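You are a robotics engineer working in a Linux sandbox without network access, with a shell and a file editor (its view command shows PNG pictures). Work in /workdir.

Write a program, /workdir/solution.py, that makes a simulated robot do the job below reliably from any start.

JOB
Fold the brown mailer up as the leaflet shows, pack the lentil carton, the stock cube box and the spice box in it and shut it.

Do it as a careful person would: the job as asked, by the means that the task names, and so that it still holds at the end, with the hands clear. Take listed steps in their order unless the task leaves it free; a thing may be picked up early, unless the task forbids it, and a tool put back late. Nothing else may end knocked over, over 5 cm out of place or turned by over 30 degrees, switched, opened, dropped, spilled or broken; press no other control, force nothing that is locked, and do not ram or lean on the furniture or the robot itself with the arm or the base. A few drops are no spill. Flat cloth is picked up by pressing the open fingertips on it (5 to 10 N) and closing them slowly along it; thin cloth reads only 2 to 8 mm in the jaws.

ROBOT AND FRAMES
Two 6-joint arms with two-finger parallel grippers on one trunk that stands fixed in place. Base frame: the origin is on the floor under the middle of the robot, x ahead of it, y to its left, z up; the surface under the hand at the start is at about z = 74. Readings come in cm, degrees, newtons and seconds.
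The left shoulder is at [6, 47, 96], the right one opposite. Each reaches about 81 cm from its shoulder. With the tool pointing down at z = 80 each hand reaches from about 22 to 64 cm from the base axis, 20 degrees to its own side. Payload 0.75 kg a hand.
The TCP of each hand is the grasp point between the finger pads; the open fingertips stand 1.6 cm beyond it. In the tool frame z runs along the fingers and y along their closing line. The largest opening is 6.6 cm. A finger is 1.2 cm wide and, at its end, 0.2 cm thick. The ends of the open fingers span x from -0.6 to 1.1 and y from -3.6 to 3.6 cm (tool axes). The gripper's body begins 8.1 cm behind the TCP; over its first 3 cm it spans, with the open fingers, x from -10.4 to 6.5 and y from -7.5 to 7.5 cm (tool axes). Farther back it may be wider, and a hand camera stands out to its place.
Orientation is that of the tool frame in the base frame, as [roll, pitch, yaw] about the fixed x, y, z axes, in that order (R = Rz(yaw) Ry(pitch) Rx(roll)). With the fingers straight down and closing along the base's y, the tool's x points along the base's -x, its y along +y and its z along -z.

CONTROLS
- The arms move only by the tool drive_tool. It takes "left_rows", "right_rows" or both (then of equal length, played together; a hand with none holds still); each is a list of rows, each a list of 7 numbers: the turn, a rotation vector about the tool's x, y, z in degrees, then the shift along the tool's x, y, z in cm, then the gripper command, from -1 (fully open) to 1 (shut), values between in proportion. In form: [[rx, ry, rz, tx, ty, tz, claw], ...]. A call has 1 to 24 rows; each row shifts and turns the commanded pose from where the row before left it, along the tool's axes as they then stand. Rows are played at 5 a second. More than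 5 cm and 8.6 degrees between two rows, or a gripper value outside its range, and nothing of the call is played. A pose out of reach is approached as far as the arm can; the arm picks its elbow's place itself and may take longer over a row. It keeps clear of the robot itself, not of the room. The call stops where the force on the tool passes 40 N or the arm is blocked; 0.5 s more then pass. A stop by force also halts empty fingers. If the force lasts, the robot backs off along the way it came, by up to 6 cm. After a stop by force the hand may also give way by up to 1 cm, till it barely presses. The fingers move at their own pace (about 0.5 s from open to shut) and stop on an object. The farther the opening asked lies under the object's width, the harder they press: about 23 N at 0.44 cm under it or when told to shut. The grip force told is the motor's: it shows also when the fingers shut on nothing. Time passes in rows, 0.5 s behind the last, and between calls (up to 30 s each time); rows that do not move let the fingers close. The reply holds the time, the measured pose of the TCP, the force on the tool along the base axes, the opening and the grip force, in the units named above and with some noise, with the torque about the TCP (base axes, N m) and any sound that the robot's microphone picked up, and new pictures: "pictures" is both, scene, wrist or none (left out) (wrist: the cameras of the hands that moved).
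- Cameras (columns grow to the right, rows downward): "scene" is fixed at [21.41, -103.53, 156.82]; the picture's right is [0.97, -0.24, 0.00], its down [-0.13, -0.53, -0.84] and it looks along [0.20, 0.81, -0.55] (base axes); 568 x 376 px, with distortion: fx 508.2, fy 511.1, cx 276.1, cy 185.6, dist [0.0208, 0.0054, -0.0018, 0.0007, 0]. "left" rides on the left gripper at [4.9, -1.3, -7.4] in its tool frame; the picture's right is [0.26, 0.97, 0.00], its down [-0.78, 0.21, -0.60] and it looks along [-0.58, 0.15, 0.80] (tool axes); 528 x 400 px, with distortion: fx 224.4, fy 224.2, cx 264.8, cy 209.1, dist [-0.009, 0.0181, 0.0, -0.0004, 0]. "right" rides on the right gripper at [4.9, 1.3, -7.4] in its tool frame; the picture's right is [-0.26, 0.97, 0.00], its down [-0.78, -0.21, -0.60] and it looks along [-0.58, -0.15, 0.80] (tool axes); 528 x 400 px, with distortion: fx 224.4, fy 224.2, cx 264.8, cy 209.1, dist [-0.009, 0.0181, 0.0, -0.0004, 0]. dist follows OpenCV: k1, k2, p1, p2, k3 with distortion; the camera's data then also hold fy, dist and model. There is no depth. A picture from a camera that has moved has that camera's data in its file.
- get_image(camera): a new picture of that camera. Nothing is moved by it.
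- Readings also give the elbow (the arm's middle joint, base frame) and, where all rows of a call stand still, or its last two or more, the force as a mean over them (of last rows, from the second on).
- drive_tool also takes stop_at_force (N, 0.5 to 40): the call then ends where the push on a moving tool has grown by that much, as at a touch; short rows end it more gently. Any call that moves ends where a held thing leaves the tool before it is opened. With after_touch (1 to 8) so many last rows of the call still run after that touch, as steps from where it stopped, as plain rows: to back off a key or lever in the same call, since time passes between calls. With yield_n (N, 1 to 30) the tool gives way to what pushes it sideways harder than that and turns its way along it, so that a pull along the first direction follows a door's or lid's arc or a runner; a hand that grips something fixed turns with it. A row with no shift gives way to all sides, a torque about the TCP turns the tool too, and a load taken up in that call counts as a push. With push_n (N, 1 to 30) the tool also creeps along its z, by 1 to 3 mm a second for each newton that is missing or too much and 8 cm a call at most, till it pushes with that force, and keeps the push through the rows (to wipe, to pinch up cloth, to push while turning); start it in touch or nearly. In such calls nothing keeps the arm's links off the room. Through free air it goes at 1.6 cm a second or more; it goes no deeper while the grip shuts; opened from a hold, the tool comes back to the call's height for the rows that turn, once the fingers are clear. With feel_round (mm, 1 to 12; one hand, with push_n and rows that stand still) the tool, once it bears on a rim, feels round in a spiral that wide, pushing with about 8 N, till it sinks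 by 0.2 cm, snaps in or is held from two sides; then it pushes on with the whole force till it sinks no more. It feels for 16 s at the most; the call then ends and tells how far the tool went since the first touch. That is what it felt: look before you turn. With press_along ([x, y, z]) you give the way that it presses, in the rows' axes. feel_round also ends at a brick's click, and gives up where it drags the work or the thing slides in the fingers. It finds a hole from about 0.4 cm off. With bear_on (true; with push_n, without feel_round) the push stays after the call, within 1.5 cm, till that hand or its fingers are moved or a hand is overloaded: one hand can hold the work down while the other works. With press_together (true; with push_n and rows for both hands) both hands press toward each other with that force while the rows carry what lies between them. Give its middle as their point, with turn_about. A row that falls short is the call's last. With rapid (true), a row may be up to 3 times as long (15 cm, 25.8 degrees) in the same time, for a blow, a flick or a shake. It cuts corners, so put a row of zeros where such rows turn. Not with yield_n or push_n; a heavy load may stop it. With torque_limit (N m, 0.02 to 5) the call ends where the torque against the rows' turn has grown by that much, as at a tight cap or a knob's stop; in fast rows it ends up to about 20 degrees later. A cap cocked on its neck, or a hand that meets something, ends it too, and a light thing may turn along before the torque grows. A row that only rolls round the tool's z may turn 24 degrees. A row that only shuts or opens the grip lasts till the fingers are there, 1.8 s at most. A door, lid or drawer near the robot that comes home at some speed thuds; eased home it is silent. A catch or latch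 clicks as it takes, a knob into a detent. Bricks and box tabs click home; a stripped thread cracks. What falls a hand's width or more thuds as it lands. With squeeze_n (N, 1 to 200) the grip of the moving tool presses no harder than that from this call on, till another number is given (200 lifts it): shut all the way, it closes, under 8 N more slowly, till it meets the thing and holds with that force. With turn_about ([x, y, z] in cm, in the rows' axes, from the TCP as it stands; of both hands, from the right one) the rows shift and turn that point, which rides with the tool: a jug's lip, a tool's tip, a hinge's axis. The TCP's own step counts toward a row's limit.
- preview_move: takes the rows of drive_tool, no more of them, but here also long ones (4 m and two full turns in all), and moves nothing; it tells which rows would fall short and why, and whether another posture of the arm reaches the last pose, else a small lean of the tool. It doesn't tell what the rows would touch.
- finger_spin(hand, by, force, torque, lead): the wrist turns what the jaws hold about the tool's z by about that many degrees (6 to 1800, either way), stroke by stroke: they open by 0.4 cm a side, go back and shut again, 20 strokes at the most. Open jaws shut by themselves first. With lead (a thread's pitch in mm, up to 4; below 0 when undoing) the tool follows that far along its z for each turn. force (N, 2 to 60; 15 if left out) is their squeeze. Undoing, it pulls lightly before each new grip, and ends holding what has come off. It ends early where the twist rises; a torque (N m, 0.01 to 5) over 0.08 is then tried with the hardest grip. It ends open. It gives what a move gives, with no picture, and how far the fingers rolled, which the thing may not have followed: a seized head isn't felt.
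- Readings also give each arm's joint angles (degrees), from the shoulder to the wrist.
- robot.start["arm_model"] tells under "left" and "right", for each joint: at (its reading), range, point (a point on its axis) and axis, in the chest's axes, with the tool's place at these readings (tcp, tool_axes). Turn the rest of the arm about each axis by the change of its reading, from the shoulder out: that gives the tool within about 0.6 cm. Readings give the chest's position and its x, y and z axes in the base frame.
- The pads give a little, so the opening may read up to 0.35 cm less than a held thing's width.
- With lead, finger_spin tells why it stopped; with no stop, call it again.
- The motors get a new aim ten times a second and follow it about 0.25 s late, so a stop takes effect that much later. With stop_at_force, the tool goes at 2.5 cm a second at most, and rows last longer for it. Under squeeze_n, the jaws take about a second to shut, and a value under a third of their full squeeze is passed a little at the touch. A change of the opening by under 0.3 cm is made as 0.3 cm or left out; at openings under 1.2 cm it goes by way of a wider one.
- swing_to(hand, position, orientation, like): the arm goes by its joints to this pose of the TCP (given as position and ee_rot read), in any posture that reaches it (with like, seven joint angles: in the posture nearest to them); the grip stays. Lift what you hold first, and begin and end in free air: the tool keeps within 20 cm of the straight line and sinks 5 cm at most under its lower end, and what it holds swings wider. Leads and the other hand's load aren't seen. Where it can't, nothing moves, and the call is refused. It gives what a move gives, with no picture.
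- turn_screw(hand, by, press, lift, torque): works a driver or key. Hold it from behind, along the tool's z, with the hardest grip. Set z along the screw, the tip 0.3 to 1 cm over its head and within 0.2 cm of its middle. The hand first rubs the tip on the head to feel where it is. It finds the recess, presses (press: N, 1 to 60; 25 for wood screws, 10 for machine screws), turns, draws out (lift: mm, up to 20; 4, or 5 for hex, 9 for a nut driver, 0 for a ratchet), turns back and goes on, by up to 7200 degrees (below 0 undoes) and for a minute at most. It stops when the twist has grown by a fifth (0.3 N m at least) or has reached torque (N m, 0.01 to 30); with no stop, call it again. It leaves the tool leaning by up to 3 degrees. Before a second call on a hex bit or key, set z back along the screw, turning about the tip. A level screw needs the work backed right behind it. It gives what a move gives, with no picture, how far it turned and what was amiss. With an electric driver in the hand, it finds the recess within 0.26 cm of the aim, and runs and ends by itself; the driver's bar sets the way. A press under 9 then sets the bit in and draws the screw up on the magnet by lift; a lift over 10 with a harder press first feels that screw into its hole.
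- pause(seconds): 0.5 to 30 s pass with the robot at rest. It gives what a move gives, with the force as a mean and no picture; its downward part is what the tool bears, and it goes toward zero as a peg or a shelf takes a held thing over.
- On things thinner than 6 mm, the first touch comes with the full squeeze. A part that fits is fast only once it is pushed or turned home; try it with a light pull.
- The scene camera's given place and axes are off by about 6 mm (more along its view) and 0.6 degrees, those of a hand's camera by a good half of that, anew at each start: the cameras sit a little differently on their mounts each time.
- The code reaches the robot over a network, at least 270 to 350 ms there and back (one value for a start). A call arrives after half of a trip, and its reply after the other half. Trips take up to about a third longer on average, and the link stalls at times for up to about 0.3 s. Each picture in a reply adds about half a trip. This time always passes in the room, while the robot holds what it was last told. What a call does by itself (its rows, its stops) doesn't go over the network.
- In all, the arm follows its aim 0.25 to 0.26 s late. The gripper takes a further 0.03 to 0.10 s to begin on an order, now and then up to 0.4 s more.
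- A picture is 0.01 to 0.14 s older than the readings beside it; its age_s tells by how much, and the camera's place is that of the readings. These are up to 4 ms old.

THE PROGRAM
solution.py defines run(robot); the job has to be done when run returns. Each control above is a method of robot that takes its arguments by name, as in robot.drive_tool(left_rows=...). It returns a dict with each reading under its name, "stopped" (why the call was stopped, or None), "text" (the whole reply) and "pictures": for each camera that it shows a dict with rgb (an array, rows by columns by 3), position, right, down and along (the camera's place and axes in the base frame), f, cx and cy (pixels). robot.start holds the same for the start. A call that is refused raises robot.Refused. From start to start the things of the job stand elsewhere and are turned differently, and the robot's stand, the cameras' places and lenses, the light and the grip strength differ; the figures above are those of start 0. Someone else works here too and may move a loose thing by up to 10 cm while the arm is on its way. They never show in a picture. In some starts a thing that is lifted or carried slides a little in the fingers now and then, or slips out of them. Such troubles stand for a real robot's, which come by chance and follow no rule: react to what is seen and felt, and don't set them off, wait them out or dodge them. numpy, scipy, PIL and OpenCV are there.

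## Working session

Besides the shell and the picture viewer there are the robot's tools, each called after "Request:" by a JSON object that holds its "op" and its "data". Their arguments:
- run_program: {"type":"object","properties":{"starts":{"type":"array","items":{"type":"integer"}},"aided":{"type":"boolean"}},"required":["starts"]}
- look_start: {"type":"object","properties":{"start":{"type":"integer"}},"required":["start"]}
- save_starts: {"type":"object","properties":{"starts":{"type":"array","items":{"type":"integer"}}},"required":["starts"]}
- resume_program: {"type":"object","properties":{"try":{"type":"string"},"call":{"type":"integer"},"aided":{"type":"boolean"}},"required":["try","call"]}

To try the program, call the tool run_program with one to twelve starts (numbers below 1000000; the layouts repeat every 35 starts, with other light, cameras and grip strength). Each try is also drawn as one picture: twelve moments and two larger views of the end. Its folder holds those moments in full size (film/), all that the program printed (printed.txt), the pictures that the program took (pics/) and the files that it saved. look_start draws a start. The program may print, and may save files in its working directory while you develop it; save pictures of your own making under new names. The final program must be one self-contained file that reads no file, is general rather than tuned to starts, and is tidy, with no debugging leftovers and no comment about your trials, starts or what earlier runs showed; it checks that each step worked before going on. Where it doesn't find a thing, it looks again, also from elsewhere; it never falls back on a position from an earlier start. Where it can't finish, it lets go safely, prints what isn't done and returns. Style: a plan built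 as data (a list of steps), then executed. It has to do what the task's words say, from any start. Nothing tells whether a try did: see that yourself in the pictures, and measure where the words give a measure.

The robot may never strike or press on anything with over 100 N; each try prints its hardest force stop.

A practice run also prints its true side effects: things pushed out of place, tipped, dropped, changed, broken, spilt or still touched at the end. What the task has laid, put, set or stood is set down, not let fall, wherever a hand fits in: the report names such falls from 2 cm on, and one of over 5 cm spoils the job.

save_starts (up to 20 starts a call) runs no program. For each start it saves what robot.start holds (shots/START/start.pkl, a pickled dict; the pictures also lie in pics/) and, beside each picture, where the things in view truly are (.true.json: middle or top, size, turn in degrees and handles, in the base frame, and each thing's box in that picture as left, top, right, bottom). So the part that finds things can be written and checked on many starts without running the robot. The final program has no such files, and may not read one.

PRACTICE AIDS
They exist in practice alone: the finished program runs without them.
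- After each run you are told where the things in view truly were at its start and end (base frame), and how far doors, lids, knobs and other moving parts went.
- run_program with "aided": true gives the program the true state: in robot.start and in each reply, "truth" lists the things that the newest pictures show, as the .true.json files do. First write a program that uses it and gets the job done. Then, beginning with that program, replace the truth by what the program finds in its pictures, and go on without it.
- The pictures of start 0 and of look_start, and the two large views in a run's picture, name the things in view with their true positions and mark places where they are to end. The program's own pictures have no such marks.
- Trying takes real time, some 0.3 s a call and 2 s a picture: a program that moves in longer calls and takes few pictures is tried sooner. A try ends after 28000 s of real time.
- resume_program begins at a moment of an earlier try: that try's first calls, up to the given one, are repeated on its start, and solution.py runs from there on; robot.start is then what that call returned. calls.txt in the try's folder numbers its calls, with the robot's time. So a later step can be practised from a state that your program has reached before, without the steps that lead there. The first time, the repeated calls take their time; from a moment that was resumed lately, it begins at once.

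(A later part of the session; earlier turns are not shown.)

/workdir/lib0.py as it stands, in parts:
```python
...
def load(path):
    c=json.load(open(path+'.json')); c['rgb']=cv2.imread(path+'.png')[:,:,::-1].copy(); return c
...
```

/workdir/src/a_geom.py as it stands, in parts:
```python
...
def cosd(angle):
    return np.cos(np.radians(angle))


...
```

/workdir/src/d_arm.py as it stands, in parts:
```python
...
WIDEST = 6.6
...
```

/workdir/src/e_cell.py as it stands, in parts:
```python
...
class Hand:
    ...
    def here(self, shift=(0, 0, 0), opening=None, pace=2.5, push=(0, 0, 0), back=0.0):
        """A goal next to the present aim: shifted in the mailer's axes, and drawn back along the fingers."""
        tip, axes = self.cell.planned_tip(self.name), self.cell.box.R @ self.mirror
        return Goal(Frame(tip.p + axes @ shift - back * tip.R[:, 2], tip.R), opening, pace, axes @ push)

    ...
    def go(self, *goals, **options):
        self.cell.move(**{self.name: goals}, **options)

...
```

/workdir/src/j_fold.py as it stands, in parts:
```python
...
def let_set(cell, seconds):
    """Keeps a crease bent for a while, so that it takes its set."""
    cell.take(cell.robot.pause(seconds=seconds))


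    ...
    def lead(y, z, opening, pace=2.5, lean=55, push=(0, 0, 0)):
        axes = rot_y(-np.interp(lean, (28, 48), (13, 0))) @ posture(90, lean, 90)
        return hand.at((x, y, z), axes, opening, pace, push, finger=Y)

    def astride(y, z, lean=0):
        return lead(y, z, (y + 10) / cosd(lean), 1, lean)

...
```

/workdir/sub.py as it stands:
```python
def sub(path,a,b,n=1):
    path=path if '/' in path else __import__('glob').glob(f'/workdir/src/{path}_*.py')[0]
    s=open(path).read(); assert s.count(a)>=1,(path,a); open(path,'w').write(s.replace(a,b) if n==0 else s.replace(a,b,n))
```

```bash
cd /workdir && python3 - <<'E'
from sub import sub
sub('j','''    for _ in range(4):
        hand.go(lead(-8.5, 2, 1.9, 0.3, 0))
        hand.go(hand.here(opening=0), squeeze_n=12)
        if hand.arm.width > 1.2:
            hand.go(astride(-7.7, 2), astride(-7.7, 1)._replace(pace=0.3), squeeze_n=200)
            hand.go(lead(-8.5, 1, 1.5, 0.3, 0), lead(-9.5, 1, 0, 0.2, 0))
            let_set(cell, 2)
            continue
        hand.go(hand.here(-0.7 * Z, 0, 0.15, -15 * Z))
        hand.go(hand.here())
        hand.go(hand.here(opening=1.5), squeeze_n=200)
        if cell.clicks >= clicks + 2:
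            break
    hand.go(hand.here(opening=2.5), hand.here(7.5 * Z, pace=1.5))
''','''    if rim_stands:
        holder.go(holder.here(push=-8 * Z))
    for _ in range(6):
        with suppress(Stopped):
            press_home()
        if cell.clicks >= clicks + 2:
            break
    hand.go(hand.here(opening=2.5 if cell.clicks > clicks else WIDEST), squeeze_n=200)
    hand.go(hand.here(7.5 * Z, pace=1.5))
''')
sub('j','''        return lead(y, z, (y + 10) / cosd(lean), 1, lean)

''','''        return lead(y, z, (y + 10) / cosd(lean), 1, lean)

    def press_home():
        """Squeezes the two walls together, lower down if the tabs stick on the floor, and presses them into it."""
        hand.go(lead(-8.5, 2, 1.9, 0.3, 0))
        hand.go(hand.here(opening=0), squeeze_n=12)
        if hand.arm.width > 1.2:
            hand.go(astride(-7.7, 2), astride(-7.7, 1)._replace(pace=0.3), squeeze_n=200)
            hand.go(lead(-8.5, 1, 1.5, 0.3, 0), lead(-9.5, 1, 0, 0.2, 0))
            let_set(cell, 2)
        else:
            hand.go(hand.here(-0.7 * Z, 0, 0.15, -15 * Z))
            hand.go(hand.here())
            hand.go(hand.here(opening=1.5), squeeze_n=200)

''')
sub('k','hand.here(opening=min(WIDEST, hand.arm.width + 1.2)), squeeze_n=200)','hand.here(opening=WIDEST), squeeze_n=200)')
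E
for s in 21 26; do echo == $s; cut -c1-200 runs/071_start$s/dev.txt | head -50; done; echo == 23; sed -n '/^3 /,/^4 /p;/^23 /,$p' runs/071_start23/dev.txt | cut -c1-200
```

```text
== 21
0 find the blank #0
  try
  look [30.  -0.6] -3.4 q[0.91] gauge [ 0.  -0.3] -0.5 [4 2 1 0 2 3 3 1] err [0. 0.] -0.0
1 set the lentil carton aside #28
  try
  lenti s [46.  37.5] 64 s-0.11 err [6.7 4.4] 48
  lenti l [40.8 31.1] 16 s0.68 err [-0.2 -0.2] -1
  lenti l [40.9 31.1] 16 s0.80 err [-0.  -0.2] -1
  lenti l [40.9 31.2] 16 s0.83 err [ 0.  -0.2] -0
  lenti s [50.1 37. ] 5 s0.68 err [-0.1  0.2] -3
2 set the stock cube box aside #52
  try
  stock s [50.5 21.2] 61 s-0.00 err [ 4.  -2.3] 31
  stock l [45.2 19.9] -38 s0.09 err [-1.3 -0.9] -68
  stock l [46.8 20.6] -60 s0.02 err [ 0.4 -1. ] -89
  stock l [45.8 20.5] 5 s0.18 err [-0.5 -0.6] -24
  FAILED: the stock cube box is not to be seen
   [fail] [ 0. -0.] 0.0 t0 | l [-3.1 16.4 22. ] e[-0.1 -0.1 -0. ] w6.6 F[-3.  4. -1.]
  stock s [47.5  3. ] 60 s-0.00 err [ -7.6 -16.7] 30
  stock l [45.4 20. ] -51 s0.08 err [-1.1 -0.9] -81
  stock l [47.  20.6] -61 s0.02 err [ 0.6 -1.1] 90
  stock l [45.8 20.6] 8 s0.17 err [-0.5 -0.6] -22
  FAILED: the stock cube box is not to be seen
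   [fail] [ 0. -0.] 0.0 t0 | l [-3.1 16.4 22. ] e[-0.1 -0.   0. ] w6.6 F[-3.  4. -1.]
  try
  stock s [48.5 39.5] 64 s-0.03 err [11.2 14.5] 34
  stock l [45.4 19.9] -31 s0.08 err [-1.2 -1. ] -61
  stock l [45.  21.4] 18 s0.03 err [-0.7  0.5] -12
  stock l [45.8 20.8] 10 s0.17 err [-0.4 -0.4] -20
  FAILED: the stock cube box is not to be seen
   [fail] [ 0. -0.] 0.0 t0 | l [-3.1 16.4 22. ] e[-0.1  0.  -0. ] w6.6 F[-4.  4. -1.]
  stock s [44.5 22.2] -64 s0.13 err [-0.8  1.5] 86
  stock l [45.5 20. ] -37 s0.08 err [-1.  -0.9] -67
  stock l [47.  20.6] -61 s0.03 err [ 0.6 -1.1] 90
  stock l [45.8 20.5] 6 s0.17 err [-0.5 -0.7] -23
  FAILED: the stock cube box is not to be seen
   [fail] [ 0. -0.] 0.0 t0 | l [-3.1 16.4 22. ] e[-0.1 -0.  -0. ] w6.6 F[-4.  4. -1.]
  try
  stock s [46.  21.4] 26 s0.68 err [0.1 0. ] -3
  stock l [45.9 21.3] 30 s0.52 err [ 0.  -0.1] 0
  stock l [46.  21.2] 29 s0.61 err [ 0.  -0.1] -1
  stock s [54.1 25.2] 74 s0.01 err [-2.1 -2.9] 65
  stock l [55.7 28.2] 7 s0.13 err [-0.1 -0.2] -3
  stock l [55.9 28.2] 1 s0.12 err [ 0.1 -0.3] -9
  stock l [33.5 -2. ] -30 s0.00 err [-27.  -26.3] -40
  FAILED: the stock cube box is not to be seen
   [fail] [ 0. -0.] 0.0 t0 | l [-3.1 16.4 22. ] e[-0.1 -0.  -0. ] w6.6 F[-3.  5. -2.]
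  try
  stock s [55.  28.5] -77 s0.17 err [-0.7  0.2] -86
  stock l [55.8 28.2] 4 s0.14 err [-0.1 -0.2] -5
== 26
0 find the blank #0
  try
  look [34.6  3.7] -3.5 q[0.89] gauge [0. 0.] 0.5 [0 2 2 1 2 2 2 3 3 2 2 2 2] err [-0. -0.] -0.0
1 set the lentil carton aside #28
  try
  lenti s [43.6 28. ] -19 s0.44 err [0.2 0.4] 1
  lenti l [52.2 46.2] 74 s-0.00 err [ 1.9 20.4] -86
  lenti l [37. 19.] -68 s0.00 err [ -2.9 -10.4] -48
  lenti l [43.4 27.5] -24 s0.33 err [ 0.1 -0.2] -4
  FAILED: the lentil carton is not to be seen
   [fail] [0. 0.] -0.0 t0 | l [-7.5 11.8 22. ] e[-0.1 -0.  -0. ] w6.6 F[-4.  6. -0.]
  lenti s [43.6 28. ] -19 s0.44 err [0.2 0.4] 1
  lenti l [52.3 46.6] 74 s-0.00 err [ 1.8 20.8] -86
  lenti l [37.4 19.5] -57 s-0.00 err [-2.7 -9.8] -36
  lenti l [43.4 27.5] -22 s0.33 err [ 0.1 -0.2] -1
  FAILED: the lentil carton is not to be seen
   [fail] [0. 0.] -0.0 t0 | l [-7.5 11.8 22. ] e[-0.1 -0.1  0. ] w6.6 F[-3.  5. -1.]
  try
  lenti s [43.6 28. ] -19 s0.48 err [0.2 0.4] 1
  lenti l [52.6 46.9] 74 s-0.00 err [ 2.  21.3] -86
  lenti l [37.5 20.1] -46 s-0.00 err [-2.8 -9.1] -26
  lenti l [42.7 27.2] -34 s0.32 err [-0.4 -0.7] -14
  FAILED: the lentil carton is not to be seen
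   [fail] [0. 0.] -0.0 t0 | l [-7.4 11.8 22. ] e[-0.1 -0.  -0. ] w6.6 F[-4.  5. -0.]
  lenti s [43.6 28. ] -19 s0.45 err [0.2 0.4] 1
  lenti l [54.5 45.9] 35 s-0.00 err [ 4.1 20.9] 55
  lenti l [39.7 18.3] 56 s-0.00 err [ -0.1 -10.1] 77
  lenti l [43.1 27.5] -24 s0.34 err [-0.1 -0.3] -4
  FAILED: the lentil carton is not to be seen
   [fail] [0. 0.] -0.0 t0 | l [-7.5 11.8 22. ] e[-0.1 -0.  -0. ] w6.6 F[-3.  4. -1.]
  try
  lenti s [43.6 28. ] -20 s0.45 err [0.1 0.4] -0
  lenti l [54. 49.] 75 s0.00 err [ 2.6 23.7] -85
  lenti l [36.6 19.3] -69 s-0.00 err [ -3.4 -10.3] -49
  lenti l [43.2 27.6] -23 s0.32 err [-0.1 -0.2] -3
  FAILED: the lentil carton is not to be seen
   [fail] [0. 0.] -0.0 t0 | l [-7.5 11.8 22. ] e[-0.1 -0.  -0. ] w6.6 F[-4.  5. -1.]
  lenti s [43.6 28. ] -20 s0.45 err [0.1 0.4] -0
  lenti l [56.  10.5] 24 s0.00 err [ 17.9 -11.7] 44
  lenti l [36.5 19.5] -70 s-0.00 err [ -3.5 -10.1] -49
  lenti l [43.4 27.5] -23 s0.31 err [ 0.1 -0.2] -2
  FAILED: the lentil carton is not to be seen
   [fail] [0. 0.] -0.0 t0 | l [-7.4 11.8 22. ] e[-0.  -0.1  0. ] w6.6 F[-2.  5. -1.]
  try
  lenti s [43.6 27.9] -19 s0.47 err [0.2 0.3] 2
  lenti l [53.8 45.8] 45 s-0.00 err [ 3.5 20.6] 65
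  lenti l [36.7 19.4] -70 s-0.00 err [ -3.3 -10.1] -50
  lenti l [43.4 27.5] -21 s0.34 err [ 0.1 -0.2] -1
  FAILED: the lentil carton is not to be seen
   [fail] [0. 0.] -0.0 t0 | l [-7.4 11.8 22. ] e[-0.  -0.1  0. ] w6.6 F[-3.  6. -1.]
== 23
3 set the spice box aside #94
  try
  spice s [48.  36.2] -65 s0.41 err [13.5 59.9] -86
  spice r [ 57.1 -24.4] 22 s0.76 err [-0.   0.1] 1
  spice r [ 57.4 -24.4] 22 s0.70 err [ 0.3 -0. ] 1
  spice r [ 57.4 -24.4] 21 s0.74 err [ 0.3 -0. ] -0
  spice s [48. 36.] -75 s0.43 err [-8.7 58.6] -76
  spice r [ 58.1 -22.4] -1 s0.71 err [ 0.1 -0. ] -2
4 slide the blank between the hands #122
23 pack the spice box #509
  try
  spice s [ 58.5 -23.1] 86 s0.51 err [ 0.5 -0.7] 85
  spice r [ 58.  -22.3] -0 s0.67 err [0. 0.] -1
  FAILED: the right hand cannot reach [ 57.7 -23.1  78.4]
   [fail] [0. 0.] 0.2 t0 Lt=81 Rt=80 | l [-5.1 19.4 13.4] e[-0.1  0.1  0. ] w0.0 F[ 3. -2. -2.] r [ 19.5 -25.9   7.3] e[-0.1  0.  -0.1] w6.59 F[-9. -4.  0.]
  lenti r [39.6  6.2] -1 s0.54 in [0.5 5.1] -1 err [0.1 0.2] 1
  stock r [39.6 -4.4] -1 s0.72 in [ 0.6 -5.6] -0 err [ 0.1 -0.1] -0
  spice r [31.4 -9.3] 63 s0.00 in [ -7.6 -10.6] 63 err [-26.3  13.6] 61
  lenti r [39.7  6.4] -2 s0.56 in [0.6 5.2] -1 err [0.1 0.3] 0
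  stock r [39.7 -4.3] -0 s0.69 in [ 0.7 -5.5] 1 err [0.2 0. ] 1
  spice r [30.4 13. ] -56 s-0.00 in [-8.7 11.8] -55 err [-26.8  36. ] -57
  inside q[0.99, 0.99] err [-0.  -0.1] -0.2 le 2.6..7.8 st -7.8..-3.2 sp -25.6..-21.0
  try
  spice s [ 58.5 -23.1] 86 s0.52 err [ 0.5 -0.7] 85
  spice r [ 58.  -22.3] 1 s0.66 err [0. 0.] -0
  FAILED: the right hand cannot reach [ 57.7 -23.1  78.4]
   [fail] [0.  0.1] 0.1 t0 Lt=81 Rt=80 Ri=99 | l [-5.2 29.3 18.1] e[-0.2  0.1  0.1] w1.2 F[ 2.  1. -1.] r [ 19.7 -25.8   7.5] e[0.1 0.  0.1] w6.59 F[11.  4. -2.]
  lenti r [39.7  6.3] -1 s0.55 in [0.6 5.1] -1 err [0.1 0.2] 1
  stock r [39.6 -4.4] -1 s0.71 in [ 0.6 -5.6] -0 err [ 0.1 -0.1] 0
  spice r [31.3 -9. ] 55 s-0.00 in [ -7.6 -10.2] 55 err [-26.3  14. ] 54
  lenti r [39.7  6.4] -1 s0.56 in [0.6 5.3] -0 err [0.2 0.3] 1
  stock r [39.7 -4.4] -1 s0.68 in [ 0.7 -5.5] 0 err [ 0.2 -0. ] 0
  spice r [30.9 11.6] -56 s-0.00 in [-8.2 10.4] -55 err [-26.3  34.5] -57
  inside q[0.98, 0.98] err [-0.1 -0.1] -0.2 le 2.7..7.8 st -7.7..-3.2 sp -25.6..-20.9
  try
  spice s [ 58.5 -23.1] 86 s0.52 err [ 0.5 -0.7] 85
  spice r [ 58.1 -22.4] 1 s0.68 err [ 0.1 -0. ] -0
  FAILED: the right hand cannot reach [ 57.8 -23.1  78.4]
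   [fail] [0.1 0.1] 0.1 t0 Rt=80 Ri=99 | l [-4.9 39.1 22.4] e[ 0.   0.2 -0.1] w2.4 F[-2. -1.  0.] r [ 19.6 -25.7   7.3] e[-0.   0.1 -0.1] w6.59 F[-0.  0.  3.]
  lenti r [39.7  6.2] -1 s0.56 in [0.6 5. ] -1 err [0.1 0.1] 0
  stock r [39.6 -4.4] -1 s0.72 in [ 0.6 -5.6] -1 err [ 0.1 -0.1] -0
  spice r [31.3 -9. ] 62 s0.00 in [ -7.7 -10.3] 63 err [-26.4  13.9] 61
  lenti r [39.7  6.3] -2 s0.57 in [0.6 5.2] -2 err [0.2 0.3] -0
  stock r [39.7 -4.4] -0 s0.69 in [ 0.7 -5.6] 0 err [ 0.2 -0.1] 1
  spice r [31.4 11.6] -69 s-0.00 in [-7.7 10.4] -68 err [-25.8  34.5] -70
  inside q[0.98, 0.98] err [-0.1 -0.1] -0.2 le 2.6..7.8 st -7.8..-3.3 sp -25.6..-21.0
  try
  spice s [ 58.5 -23.1] 86 s0.53 err [ 0.5 -0.7] 85
  spice r [ 58.  -22.3] -0 s0.69 err [0. 0.] -1
  FAILED: the right hand cannot reach [ 57.7 -23.1  78.4]
   [fail] [0.1 0.1] 0.1 t0 Rt=80 Ri=99 | l [-5.  48.7 26.9] e[-0.   0.1 -0.1] w3.6 F[-0. -1. -0.] r [ 19.6 -25.8   7.3] e[-0.1 -0.  -0.1] w6.59 F[ 1.  0. -3.]
  lenti r [39.6  6.2] -2 s0.56 in [0.5 5. ] -1 err [0.1 0.1] 0
  stock r [39.6 -4.4] -1 s0.71 in [ 0.6 -5.6] -0 err [ 0.1 -0.1] 0
  spice r [31.8 -9.2] 68 s0.00 in [ -7.2 -10.4] 69 err [-25.9  13.7] 67
  lenti r [39.7  6.2] -2 s0.58 in [0.6 5.1] -1 err [0.1 0.2] 0
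  stock r [39.7 -4.4] -1 s0.69 in [ 0.7 -5.5] -1 err [ 0.2 -0. ] -0
  spice r [30.4 13.1] -58 s-0.00 in [-8.7 11.9] -57 err [-26.8  36.1] -59
  inside q[0.98, 0.97] err [-0.  -0.1] -0.3 le 2.6..7.7 st -7.8..-3.2 sp -25.5..-20.9
FAILED at 23 pack the spice box: the right hand cannot reach [ 57.7 -23.1  78.4]
```

```bash
cd /workdir && cat src/c_cam.py; sed -n '/def make_ready/,/^def look/p' src/g_track.py src/f_find.py; python3 view.py 71.21 '#52-62'; cp v/a.png v/b.png; python3 view.py 71.26 '#28-38'
```

```text
# ---------------------------------------------------------------- pictures

class Picture:
    """A picture with its lens.  Its frame (x right, y down, z along) is the best estimate so far."""

    def __init__(self, data, frame, hand=None, joints=None):
        self.rgb = np.asarray(data["rgb"], np.float32)
        self.focal = vec(data["f"], data.get("fy", data["f"]))
        self.centre = vec(data["cx"], data["cy"])
        self.dist = np.array(data.get("dist", np.zeros(5)), float)
        self.frame, self.hand, self.joints = frame, hand, joints
        self.size = vec(self.rgb.shape[1], self.rgb.shape[0])
        self.grey = self.rgb.mean(axis=2)
        self.warmth = (self.rgb[..., 0] - self.rgb[..., 2]) / (self.grey + 15)
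        self.green = (self.rgb[..., 1] - (self.rgb[..., 0] + self.rgb[..., 2]) / 2) / (self.grey + 15)
        hsv = cv2.cvtColor(cv2.GaussianBlur(self.rgb, (0, 0), 0.6), cv2.COLOR_RGB2HSV)
        self.hue, self.saturation = (hsv[..., 0] + 60) % 360 - 60, hsv[..., 1]
        red, green, blue = np.moveaxis(self.rgb, 2, 0)
        black = (red < 85) & (red - blue < 12 + 0.3 * self.grey) & (green - red < 8 + 0.1 * self.grey)
        robot = cv2.morphologyEx(black.astype(np.uint8), cv2.MORPH_OPEN, np.ones((6, 6), np.uint8))
        self.free = 1.0 - cv2.dilate(robot, np.ones((7, 7), np.uint8))
        self.cool, self.warm = self.table_and_card_warmth()
        brown = np.clip(2 * (self.warmth - self.cool) / (self.warm - self.cool) - 1, -1, 1)
        self.brown = (brown * self.free * ((brown < 0) | (abs(self.hue - 36) < 12))).astype(np.float32)

    def table_and_card_warmth(self):
        """The two colours that fill the work area, under this camera's colour cast."""
        pixels = np.stack(np.meshgrid(np.arange(4, self.size[0], 5), np.arange(4, self.size[1], 5)), axis=-1)
        spots = self.on_level(pixels, TABLE)
        warmth = self.sample(self.warmth, pixels)
        use = ((abs(spots[..., 0] - 41) < 23) & (abs(spots[..., 1]) < 34) & (self.sample(self.grey, pixels) > 105)
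               & (abs(self.sample(self.green, pixels)) < 0.07) & (abs(warmth - 0.12) < 0.35))
        warmth, cool, warm = warmth[use], -0.04, 0.26
        for _ in range(4):
            low = warmth < cool + 0.14
            cool = np.median(warmth[low]) if low.sum() > 25 else cool
            warm = np.percentile(warmth[~low], 35) if (~low).sum() > 25 else cool + 0.3
        return cool, float(np.clip(warm, cool + 0.2, cool + 0.36))

    def on_level(self, pixels, z):
        rays = self.rays(pixels) @ self.frame.R.T
        return self.frame.p + rays * ((z - self.frame.p[2]) / np.minimum(rays[..., 2:], -1e-3))

    def project(self, points, frame=None):
        q = (frame or self.frame).into(points)
        xy = q[..., :2] / np.maximum(q[..., 2:], 0.5)
        xy = xy / np.maximum(1, np.linalg.norm(xy, axis=-1, keepdims=True) / 2.0)
        x, y = xy[..., 0], xy[..., 1]
        k1, k2, p1, p2, k3 = self.dist
        r2 = x * x + y * y
        radial = 1 + r2 * (k1 + r2 * (k2 + r2 * k3))
        bent = np.stack([x * radial + 2 * p1 * x * y + p2 * (r2 + 2 * x * x),
                         y * radial + 2 * p2 * x * y + p1 * (r2 + 2 * y * y)], axis=-1)
        return bent * self.focal + self.centre

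    def rays(self, pixels):
        """Unit directions through these pixels, in the camera's axes."""
        pixels = np.asarray(pixels, float)
        plain = ((pixels - self.centre) / self.focal).reshape(-1, 1, 2)
        xy = cv2.undistortPoints(plain, np.eye(3), self.dist).reshape(pixels.shape)
        return unit(np.concatenate([xy, np.ones_like(xy[..., :1])], axis=-1))

    def inside(self, pixels, margin=3):
        return ((pixels > margin) & (pixels < self.size - 1 - margin)).all(axis=-1)

    @staticmethod
    def sample(image, pixels):
        return map_coordinates(image, [pixels[..., 1], pixels[..., 0]], order=1, mode="nearest")

    def normals(self, points, tangents, outward, frame=None):
        """Pixels of edge points, and the unit normals of the edge there that point outward."""
        pixels = self.project(points, frame)
        along = self.project(points + 0.01 * tangents, frame) - pixels + 1e-9
        normal = unit(along[:, ::-1] * (1, -1))
        side = ((self.project(points + 0.01 * outward, frame) - pixels) * normal).sum(axis=1)
        return pixels, normal * np.where(side < 0, -1, 1)[:, None]


def given_frame(data):
    return Frame(data["position"], nearest_rotation(np.array([data["right"], data["down"], data["along"]]).T))


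def find_steps(profiles, offsets, width, allowed=None):
    """Where each profile falls most steeply (to a fraction of a sample), and by how much."""
    total = np.cumsum(np.pad(profiles, ((0, 0), (width + 1, width)), mode="edge"), axis=1)
    n = profiles.shape[1]
    fall = (total[:, width:width + n] - total[:, :n] - total[:, 2 * width + 1:] + total[:, width + 1:width + 1 + n]) / width
    score = fall * (1 - 0.35 * (offsets / offsets[-1]) ** 2)
    best = np.clip((score if allowed is None else np.where(allowed, score, -1e3)).argmax(axis=1), 1, n - 2)
    rows = np.arange(len(best))
    a, b, c = (fall[rows, best + k] for k in (-1, 0, 1))
    fraction = np.clip((a - c) / (2 * np.minimum(a - 2 * b + c, -1e-9)), -1, 1)
    peak = (b >= a) & (b >= c) & (True if allowed is None else allowed[rows, best])
    return offsets[best] + fraction * (offsets[1] - offsets[0]), np.where(peak, b, 0.0)


def finger_edges(opening):
    """Points on the outline of both fingers as a hand camera sees it, in the tool's frame."""
    points, tangents, outward = [], [], []
    for s in (-1, 1):
        near, far, back, pad, middle = (vec(x, s * (opening / 2 + y), z) for x, y, z in (
            (0.892, 0.034, 1.737), (-0.094, -0.005, 1.643), (1.708, 1.663, -2.2), (-1.56, 0.383, -2.6),
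            (0.3, 0.5, -0.5)))
        for a, b, shares in ((near, far, np.linspace(0.2, 0.8, 6)), (near, back, np.linspace(0.05, 0.95, 12)),
                             (far, pad, np.linspace(0.05, 0.95, 12))):
            for share in shares:
                points.append(a + share * (b - a))
                tangents.append(unit(b - a))
                outward.append(unit(points[-1] - middle))
    return np.array(points), np.array(tangents), np.array(outward)


def fit_mount(picture, mount, opening):
    """Where the camera truly sits on the hand, from the dark fingers in its picture."""
    points, tangents, outward = finger_edges(opening)
    spread = vec(0.3, 0.3, 0.35, 0.22, 0.22, 0.22)
    change = np.zeros(6)
    for reach in (32, 24, 14, 8, 4, 3):
        pixels, normal = picture.normals(points, tangents, outward, mount.nudged(change))
        offsets = np.arange(-reach, reach + 0.1, 0.5)
        grey = picture.sample(picture.grey, pixels[:, None] + offsets[:, None] * normal[:, None])
        dark = np.roll(grey, 5, axis=1) < 80
        shift, fall = find_steps(-grey, offsets, 3, dark if reach > 4 else None)
        seen = pixels + shift[:, None] * normal
        weight = (fall > 25) / 0.4

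        def gaps(x):
            return ((picture.project(points, mount.nudged(x)) - seen) * normal).sum(axis=1)
        for _ in range(3):
            robust = weight / np.sqrt(1 + (gaps(change) / (0.2 * reach)) ** 2)
            change, _ = least_squares(lambda x: np.r_[gaps(x) * robust, x / spread], change, 1)
    return mount.nudged(change), np.mean((weight > 0) & (abs(gaps(change)) < 1))


def skyline(picture, box, angles, camera):
    """The edge points of the mailer that this picture should show against the background."""
    frames = panel_frames(angles)
    eye = box.into(camera.p)
    names, flat, points, tangents, outward = [], [], [], [], []
    for name, frame in frames.items():
        edge, normal = EDGES[name]
        names += [name] * len(edge)
        tangent = np.cross(normal, [0, 0, 1])
        sight = unit(edge - frame.into(eye))
        across = unit(np.cross(sight, tangent))
        across *= np.where((across * normal).sum(axis=1) < 0, -1, 1)[:, None]
        facing = (sight * normal).sum(axis=1) < 0
        lift = np.sign(across[:, 2]) * np.where(facing, 0.25, 1.0) * CARD / 2
        flat.append(edge + lift[:, None] * vec(0, 0, 1))
        points.append(frame.out(flat[-1]))
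        tangents.append(tangent @ frame.R.T)
        outward.append(across @ frame.R.T)
    flat, points, tangents, outward = map(np.concatenate, (flat, points, tangents, outward))
    distance = np.linalg.norm(points - eye, axis=1)
    keep = picture.inside(picture.project(box.out(points), camera))
    for gap in (0.25, 0.6):
        keep &= np.isinf(first_hit(frames, eye, unit(points + gap * outward - eye))[0])
    keep &= abs(first_hit(frames, eye, unit(points - 0.3 * outward - eye))[0] - distance) < 3
    return np.array(names)[keep], flat[keep], points[keep], tangents[keep], outward[keep]


def measure_skyline(picture, box, angles, reach, camera):
    """Looks along the edge normals for the step from brown card to the cooler background.

    Returns the panel, flat place, pixel and normal of each edge point found, and how many were in clear view.
    """
    names, flat, points, tangents, outward = skyline(picture, box, angles, camera)
    if not len(names):
        return names, flat, np.zeros((0, 2)), np.zeros((0, 2)), 0
    pixels, normal = picture.normals(box.out(points), tangents @ box.R.T, outward @ box.R.T, camera)
    offsets = np.arange(-reach - 1, reach + 1.1, 0.5)
    line = pixels[:, None] + offsets[:, None] * normal[:, None]
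    warmth = picture.sample(picture.warmth, line)
    clear = (picture.sample(picture.free, line) > 0.99) & picture.inside(line)
    shift, fall = find_steps(np.clip(warmth, picture.cool, picture.warm), offsets, 4, clear)
    good = fall > 0.4 * (picture.warm - picture.cool)
    in_view = int(clear[:, len(offsets) // 2].sum())
    return names[good], flat[good], (pixels + shift[:, None] * normal)[good], normal[good], in_view

def make_ready(hand, number=0):
    """Takes a hand that is in free air to where its camera sees the mailer."""
    centre = on_table(np.clip(hand.cell.box.p[0], 32, 42), np.clip(hand.cell.box.p[1], -4, 8), 0)
    goal = hand.at(*READY[number], WIDEST, frame=centre)
    hand.swing(goal)
    if hand.arm.opening < WIDEST:
        hand.go(goal)


def look(cell, expected=None, extra=()):
runs/071_start21 7
runs/071_start26 7
```

View /workdir/v/b.png

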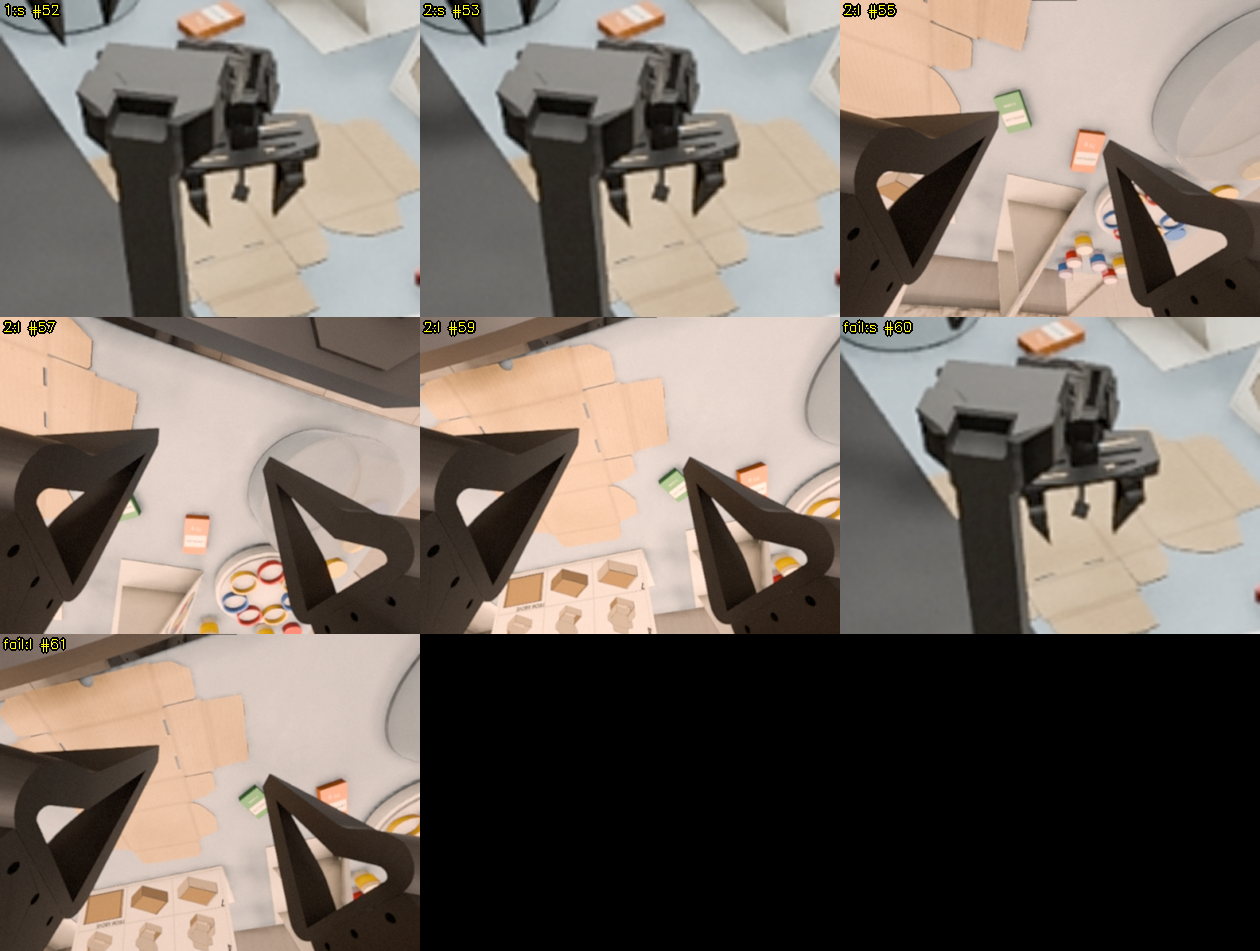

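View /workdir/v/a.png

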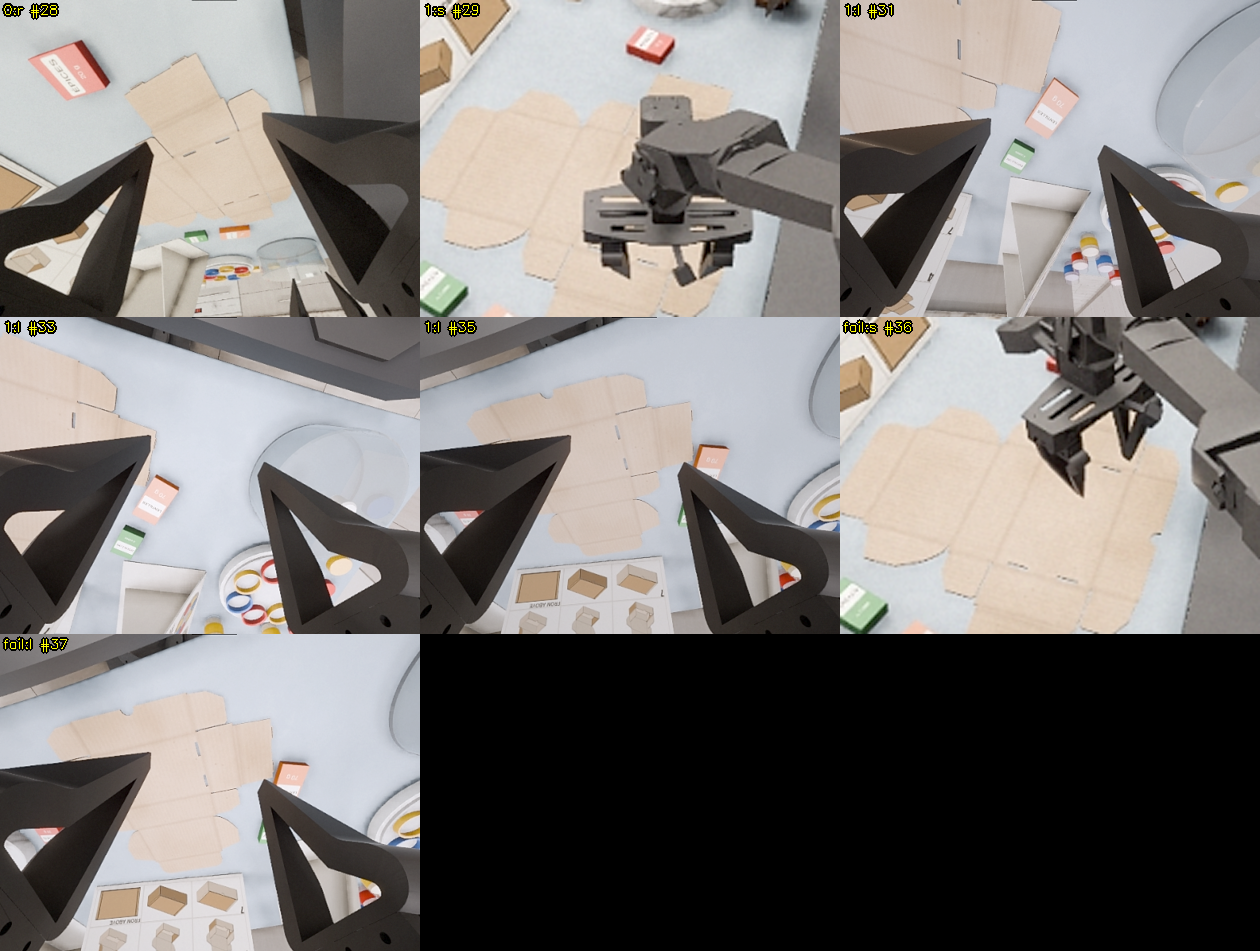

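```bash
cd /workdir && ls shots | tr '\n' ' '; ls runs | grep -E '^0(6[0-9]|7)' | tr '\n' ' '; cat view.py; sed -n 1,200p src/f_find.py; sed -n '/^def look/,$p' src/g_track.py; nproc
```

```text
0 1 10 11 12 13 14 15 16 17 18 19 2 20 21 22 23 24 25 26 27 28 29 3 30 31 32 33 34 4 5 6 7 8 9 060_start14 061_start14 062_start0 062_start1 062_start14 062_start2 063_start1 064_start14 065_start0 065_start1 065_start14 065_start2 065_start31 065_start5 066_start0 066_start1 066_start12 066_start2 066_start31 066_start34 066_start7 066_start9 067_start2 068_start0 068_start10 068_start3 068_start34 068_start4 068_start6 068_start8 068_start9 069_start9 070_start10 070_start11 070_start13 070_start15 070_start16 070_start17 070_start18 070_start19 070_start20 070_start34 070_start6 070_start9 071_start11 071_start13 071_start15 071_start19 071_start21 071_start22 071_start23 071_start24 071_start25 071_start26 071_start6 071_start9 # view.py run [tagprefix[:cam]...] : montage of logged pictures; -o draws the estimated model
import sys,pickle,glob,numpy as np,cv2
from mont import mont
from dry import *
args=[a for a in sys.argv[1:] if a[0]!='-']
d=sorted(glob.glob("runs/*"))[-1] if args[0]=="last" else glob.glob("runs/%03d_start%s"%(int(args[0].split(".")[0]),args[0].split(".")[1] if "." in args[0] else "*"))[0]
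L=pickle.load(open(d+'/log.pkl','rb')); sel=args[1:]; ims=[];labs=[]
def match(s,l):
    if s[0]=='#': a,_,b=s[1:].partition('-'); return int(a)<=l['n']<=int(b or a)
    t,_,c=s.partition(':'); return (l['tag']==t or not t.isdigit() and l['tag'].startswith(t)) and l['cam'].startswith(c)
L=[l for l in L if not sel or any(match(s,l) for s in sel)]
W=420 if len(L)>4 else 640
if len(L)>12: W=320
for l in L:
    rgb=cv2.imdecode(l['data']['rgb'],1); pic=Picture({**l['data'],'rgb':rgb},Frame(*l['frame'])); im=np.ascontiguousarray(rgb[...,::-1]); o=np.zeros(2); S=W/528
    box=Frame(*l['result'][:2]) if 'result' in l else Frame(*l['box']) if l['box'] else on_table(35,0,0)
    if l['cam']=='scene' and '-f' not in sys.argv:
        r=int(pic.focal[0]*26/np.linalg.norm(pic.frame.p-box.p)); c=pic.project(box.out((2,0,7))).astype(int); o=np.maximum(c-(r,int(r*0.757)),0); im=im[o[1]:o[1]+int(2*r*0.757),o[0]:o[0]+2*r]; S=W/(2*r)
    im=cv2.resize(im,None,fx=S,fy=S,interpolation=cv2.INTER_CUBIC); im=(255*(im/255.)**0.75).astype(np.uint8)
    if '-o' in sys.argv:
        for rim in np.split(pic.project(mailer_rims(box,l['result'][2] if 'result' in l else l['angles'])),RIM_ENDS): cv2.polylines(im,[((rim-o+0.5)*S).astype(np.int32)],True,(255,0,0),1)
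    can=np.zeros((int(W*0.757),W,3),np.uint8); h,w=min(im.shape[0],can.shape[0]),min(im.shape[1],W); can[:h,:w]=im[:h,:w]
    ims.append(can); labs.append(f"{l['tag']}:{l['cam'][0]} #{l['n']}")
mont(ims,'v/a.png',1290//W,1.0,labs); print(d,len(ims))

# ---------------------------------------------------------------- finding the blank, and calibrating on it

def top_view(picture, z, step):
    """The pixels of a grid on a level plane, with which of them the picture shows."""
    x, y = np.meshgrid(np.arange(5, 80, step), np.arange(-50, 50, step), indexing="ij")
    grid = np.stack([x, y, np.full_like(x, z)], axis=-1)
    pixels = picture.project(grid)
    return grid, pixels, picture.inside(pixels) & (picture.sample(picture.free, pixels) > 0.99)


def find_blank(pictures):
    """The place of the flat blank that best matches the brown in these pictures, and how well it does."""
    step, evidence = 0.5, 0
    for picture in pictures:
        grid, pixels, shown = top_view(picture, TABLE + CARD, step)
        brown = (picture.sample(picture.warmth, pixels) - picture.cool) / (picture.warm - picture.cool)
        brown[(abs(picture.sample(picture.green, pixels)) > 0.09) | (brown > 2.2)] = 0
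        evidence = evidence + shown * np.clip(2 * brown - 1, -1, 1)
    evidence = np.pad(np.clip(evidence, -1, 1), 64).astype(np.float32)
    x, y = np.meshgrid(*[np.arange(-64, 65) * step] * 2, indexing="ij")
    best = (-1, None)
    for yaw in np.arange(-60, 61, 2.0):
        flat = np.stack([x, y, 0 * x], axis=-1) @ rot_z(yaw)
        card = np.any([in_panel(name, flat) for name in PANELS], axis=0).astype(np.uint8)
        rim = cv2.dilate(card, np.ones((9, 9), np.uint8)) - card
        match = cv2.matchTemplate(evidence, card.astype(np.float32) - rim, cv2.TM_CCORR) / (card.sum() + rim.sum())
        index = np.unravel_index(match.argmax(), match.shape)
        if match[index] > best[0]:
            best = (match[index], on_table(*grid[index][:2], yaw))
    return best[1], best[0]


def fit_camera(picture, box, angles, spread, reaches):
    """Moves the picture's frame till the mailer's edges fit; returns the fit's information and its size."""
    start, change = picture.frame, np.zeros(6)
    for reach in reaches:
        _, flat, seen, normal, _ = measure_skyline(picture, box, angles, reach, picture.frame)
        points = box.out(flat)

        def gaps(x):
            return ((picture.project(points, start.nudged(x)) - seen) * normal).sum(axis=1)
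        for _ in range(3):
            weight = 1 / (1 + (gaps(change) / (0.25 * reach)) ** 2)
            change, information = least_squares(lambda x: np.r_[gaps(x) * weight, x / spread], change, 1)
        picture.frame = start.nudged(change)
    return information, int((abs(gaps(change)) < 0.7).sum())


def add_view(cell, picture, rough):
    """Keeps a picture of the flat blank for the calibration, if enough of its outline fits."""
    spread = vec(0.8, 0.8, 0.8, 2.5, 2.5, 2.5) if rough else vec(0.4, 0.4, 0.4, 1, 1, 1)
    information, count = fit_camera(picture, cell.box, {}, spread, (24, 16, 10, 6, 3, 3) if rough else (10, 6, 3, 3))
    if count >= 50:
        floor = np.diag(vec(0.05, 0.05, 0.05, 0.15, 0.15, 0.15) ** 2) * (1 if picture.hand else 0.05)
        weight = np.linalg.cholesky(np.linalg.inv(np.linalg.inv(information) + floor)).T
        cell.views.append((picture.hand, picture.joints, cell.box.inverse() @ picture.frame, weight))
    return count >= 50


def calibrate(cell):
    """Fits both arms' errors, the scene camera and the blank's place to all views of the flat blank."""
    scene = given_frame(cell.robot.start["pictures"]["scene"])
    spread = np.r_[np.tile([1.0, 1.0, 1.2, 2.5, 2.0, 2.5, 0.3, 0.3, 0.3, 0.06, 0.06, 0.12], 2),
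                   [0.5, 0.5, 0.8, 0.4, 0.4, 0.4], [20, 20, 40]]
    start = cell.box

    def unpack(x):
        return {"left": x[:12], "right": x[12:24]}, scene.nudged(x[24:30]), start.nudged([*x[30:32], 0, 0, 0, x[32]])

    def misfits(x):
        errors, scene_frame, box = unpack(x)
        result = []
        for hand, joints, seen, weight in cell.views:
            arm = cell.arms.get(hand)
            camera = arm.true_tool(joints, errors[hand]) @ arm.mount if hand else scene_frame
            gap = (box @ seen).inverse() @ camera
            result.append(weight @ np.r_[gap.p, rotvec(gap.R)])
        return np.array(result)

    x, trust = np.zeros(33), np.ones((len(cell.views), 1))
    for _ in range(4):
        x, _ = least_squares(lambda x: np.r_[(misfits(x) * trust).ravel(), x / spread], x, 1)
        sizes = np.linalg.norm(misfits(x), axis=1, keepdims=True)
        trust = 1 / np.sqrt(1 + (sizes / 6) ** 2)
    errors, cell.scene, cell.box = unpack(x)
    for hand, arm in cell.arms.items():
        arm.errors = errors[hand]
    return sizes.ravel()


LOOKOUTS = [((-2, -17, 19), (50, -5, 0)), ((0, -15, 9), (90, 0, 0)), ((-1, -12, 9), (90, 35, 70)),
            ((-4, -8, 9), (10, 20, 0)), ((2, -10, 9), (70, 35, -60))]


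def survey(cell):
    """Finds the blank and learns each arm's errors from several views of it."""
    cell.views = []
    for hand, arm in cell.arms.items():
        arm.mount, share = fit_mount(cell.picture(hand), arm.mount, arm.width)
        if share < 0.5:
            raise Failed(f"the {hand} camera does not show its fingers")
    pictures = [cell.picture(camera) for camera in ("scene", *HANDS)]
    cell.box, _ = find_blank(pictures)
    for picture in pictures:
        add_view(cell, picture, True)
    calibrate(cell)
    for hand, arm in cell.arms.items():
        cell.swing(hand, arm.tip)
    for number, (p, angles) in enumerate(LOOKOUTS):
        centre = on_table(min(cell.box.p[0], 34), cell.box.p[1] / 2, 0)
        both(cell, lambda hand: [hand.at(p, angles, WIDEST, 4, frame=centre)])
        for hand in HANDS:
            add_view(cell, cell.picture(hand), number < 2)
        calibrate(cell)
    both(cell, lambda hand: [hand.here((0, -6, 6))])


def is_surveyed(cell):
    """Whether the blank still lies where it did while the arms were calibrated on it."""
    before = cell.box
    look(cell)
    return near(before, cell.box, 0.5, 1.5)
def look(cell, expected=None, extra=()):
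    """Finds the mailer's place and folds anew; the folds in `expected` have just been worked on."""
    angles = {**cell.angles, **(expected or {})}
    doubts = {name: 30 if name in (expected or {}) else 4 for name in angles if name not in cell.locked}
    for number in range(len(READY)):
        for hand in cell.hands.values():
            make_ready(hand, number)
        pictures = [*map(cell.picture, ("scene", *HANDS)), *extra]
        for x, y in ((0, 0), (7, 0), (-7, 0), (0, 7), (0, -7)):
            box, folds = rough_fit(pictures, cell.box.shifted(x, y, 0), angles, doubts)
            box, folds, share = fine_fit(pictures, box, folds, angles, doubts)
            if share > 0.5:
                cell.box, cell.angles = box, folds
                return
    raise Failed("the mailer cannot be made out")
2
```

Request:
{"op": "save_starts", "data": {"starts": [100,101,102,103,104,105,106,107,108,109,110,111,112,113,114,115,116,117,118,119]}}

```text
shots/100: start.pkl, pics/000_scene.true.json, pics/000_right.true.json, pics/000_left.true.json
shots/101: start.pkl, pics/000_scene.true.json, pics/000_right.true.json, pics/000_left.true.json
shots/102: start.pkl, pics/000_scene.true.json, pics/000_right.true.json, pics/000_left.true.json
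shots/103: start.pkl, pics/000_scene.true.json, pics/000_right.true.json, pics/000_left.true.json
shots/104: start.pkl, pics/000_scene.true.json, pics/000_right.true.json, pics/000_left.true.json
shots/105: start.pkl, pics/000_scene.true.json, pics/000_right.true.json, pics/000_left.true.json
shots/106: start.pkl, pics/000_scene.true.json, pics/000_right.true.json, pics/000_left.true.json
shots/107: start.pkl, pics/000_scene.true.json, pics/000_right.true.json, pics/000_left.true.json
shots/108: start.pkl, pics/000_scene.true.json, pics/000_right.true.json, pics/000_left.true.json
shots/109: start.pkl, pics/000_scene.true.json, pics/000_right.true.json, pics/000_left.true.json
shots/110: start.pkl, pics/000_scene.true.json, pics/000_right.true.json, pics/000_left.true.json
shots/111: start.pkl, pics/000_scene.true.json, pics/000_right.true.json, pics/000_left.true.json
shots/112: start.pkl, pics/000_scene.true.json, pics/000_right.true.json, pics/000_left.true.json
shots/113: start.pkl, pics/000_scene.true.json, pics/000_right.true.json, pics/000_left.true.json
shots/114: start.pkl, pics/000_scene.true.json, pics/000_right.true.json, pics/000_left.true.json
shots/115: start.pkl, pics/000_scene.true.json, pics/000_right.true.json, pics/000_left.true.json
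shots/116: start.pkl, pics/000_scene.true.json, pics/000_right.true.json, pics/000_left.true.json
shots/117: start.pkl, pics/000_scene.true.json, pics/000_right.true.json, pics/000_left.true.json
shots/118: start.pkl, pics/000_scene.true.json, pics/000_right.true.json, pics/000_left.true.json
shots/119: start.pkl, pics/000_scene.true.json, pics/000_right.true.json, pics/000_left.true.json
```

```bash
cd /workdir && head -30 dry.py; cat > mkset.py <<'E'
# dataset of pictures used for goods: one pickle with few pictures per run
import glob,pickle,sys
out=[]
for d in sorted(glob.glob('runs/0[67]*_start*')):
    if int(d[5:8])<65: continue
    try: L=pickle.load(open(d+'/log.pkl','rb'))
    except Exception as e: continue
    first=[l for l in L if l['by']=='survey' or l['tag']=='0']
    keep=[l for l in L if l['by'] in('find_good','take_good','look_inside') and l['gauge'] is not None and l['truth']]
    if keep and first: out.append((d,first,keep)); print(d,len(first),len(keep),end='; ')
pickle.dump(out,open('goodset.pkl','wb'))
E
python3 mkset.py; ls -la goodset.pkl
```

```text
"""kinematic dry run of the whole plan: python3 dry.py layout [v]"""
import glob,pickle,sys,traceback,numpy as np,lib0
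G={'__name__':'sol'}; exec(''.join(open(f).read() for f in sorted(glob.glob('src/[a-z]_*.py'))),G); globals().update({k:v for k,v in G.items() if not k.startswith('__')})
from scipy.spatial import cKDTree
np.set_printoptions(linewidth=200,suppress=True,precision=1)
def boxpts(x,y,z,d=0.8):
    g=np.stack(np.meshgrid(*[np.linspace(a,b,int(abs(b-a)/d)+2) for a,b in (x,y,z)],indexing='ij'),-1)
    m=np.ones(g.shape[:3],bool); m[1:-1,1:-1,1:-1]=False; return g[m]
BODY={h:dict(rail=boxpts((-3.2,3.2),(-7.5,7.5),(-8.1,-12.5),1.3),cam=boxpts((3.2,6.5),(-SIDE[h]*1.3-2.3,-SIDE[h]*1.3+2.3),(-7,-11),1.3),stalk=boxpts((-10.4,-3),(-1.2,1.2),(-8.1,-11),1.3),wrist=boxpts((-3.2,3.2),(-3.2,3.2),(-12.5,-24),2)) for h in HANDS}
def gripper(hand,w):
    sh=[(x,f*(w/2+y),1.68-d) for f in (-1,1) for d in np.arange(0,8.1,1) for x in (-0.1-0.34*d,0.9+0.21*d) for y in (0.09*d,0.42*d)]
    return dict(finger=np.array(sh),**BODY[hand])
_g=np.stack(np.meshgrid(np.arange(-12,29,0.6),np.arange(-22.4,22.5,0.6)),-1).reshape(-1,2)
PP={n:np.c_[_g[in_panel(n,_g)],np.full(in_panel(n,_g).sum(),0.15)] for n in PANELS}
def card(box,angles): fr=panel_frames(angles); return box.out(np.concatenate([fr[n].out(PP[n]) for n in PANELS]))
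def cyl(p,x,y,r,h): return np.hypot(np.maximum(np.hypot(p[:,0]-x,p[:,1]-y)-r,0),np.maximum(p[:,2]-TABLE-h,0)).min()
def good_gap(p,good,place):
    q=abs(place.into(p)-(0,0,0.9))-(good.length/2,good.width/2,0.9); return np.linalg.norm(np.maximum(q,0),axis=1).min()
def fresh(i=14):
    st=pickle.load(open(f'shots/{i}/start.pkl','rb'))
    class R: start=st; Refused=KeyError
    c=Cell(R); T=lib0.truth(i); m=T['brown mailer']; c.box=on_table(m['centre'][0]+0.8,m['centre'][1],m['yaw']+90)
    c.goods={g:on_table(T[g.name]['centre'][0]+0.8,T[g.name]['centre'][1],T[g.name]['yaw']+90) for g in GOODS}
    return c
LOW=[]
def dry(i,verbose=False,steps=range(1,99),limit=1.5):
    cell=fresh(i); worst={}; ctx={}
    def keep(k,d,lim=limit):
        if d<worst.get(k,(lim,))[0]: worst[k]=(d,[f.lineno for f in traceback.extract_stack() if f.filename=='<string>' and f.name not in('go','move','play','both','swing','lift_off')][-1:])
    def test(h,j,w,swing=False):
runs/065_start0 18 36; runs/065_start1 18 29; runs/065_start14 18 30; runs/065_start2 18 12; runs/065_start31 18 41; runs/065_start5 18 30; runs/066_start0 18 29; runs/066_start1 18 29; runs/066_start12 18 29; runs/066_start2 18 28; runs/066_start31 18 35; runs/066_start34 18 11; runs/066_start7 18 28; runs/066_start9 18 19; runs/068_start0 18 29; runs/068_start10 18 16; runs/068_start3 18 29; runs/068_start34 18 11; runs/068_start4 18 29; runs/068_start6 18 12; runs/068_start8 18 36; runs/068_start9 18 32; runs/070_start10 18 26; runs/070_start11 18 28; runs/070_start13 18 17; runs/070_start15 18 12; runs/070_start16 18 28; runs/070_start17 18 31; runs/070_start18 18 32; runs/070_start19 18 30; runs/070_start20 18 33; runs/070_start34 18 27; runs/070_start6 18 29; runs/070_start9 18 31; runs/071_start11 18 28; runs/071_start13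 18 42; runs/071_start15 18 26; runs/071_start19 18 14; runs/071_start21 18 36; runs/071_start22 18 14; runs/071_start23 18 43; runs/071_start24 18 31; runs/071_start25 18 28; runs/071_start26 18 32; runs/071_start6 18 27; runs/071_start9 18 31; -rw-r--r-- 1 agent agent 626013039 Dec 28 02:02 goodset.pkl
```

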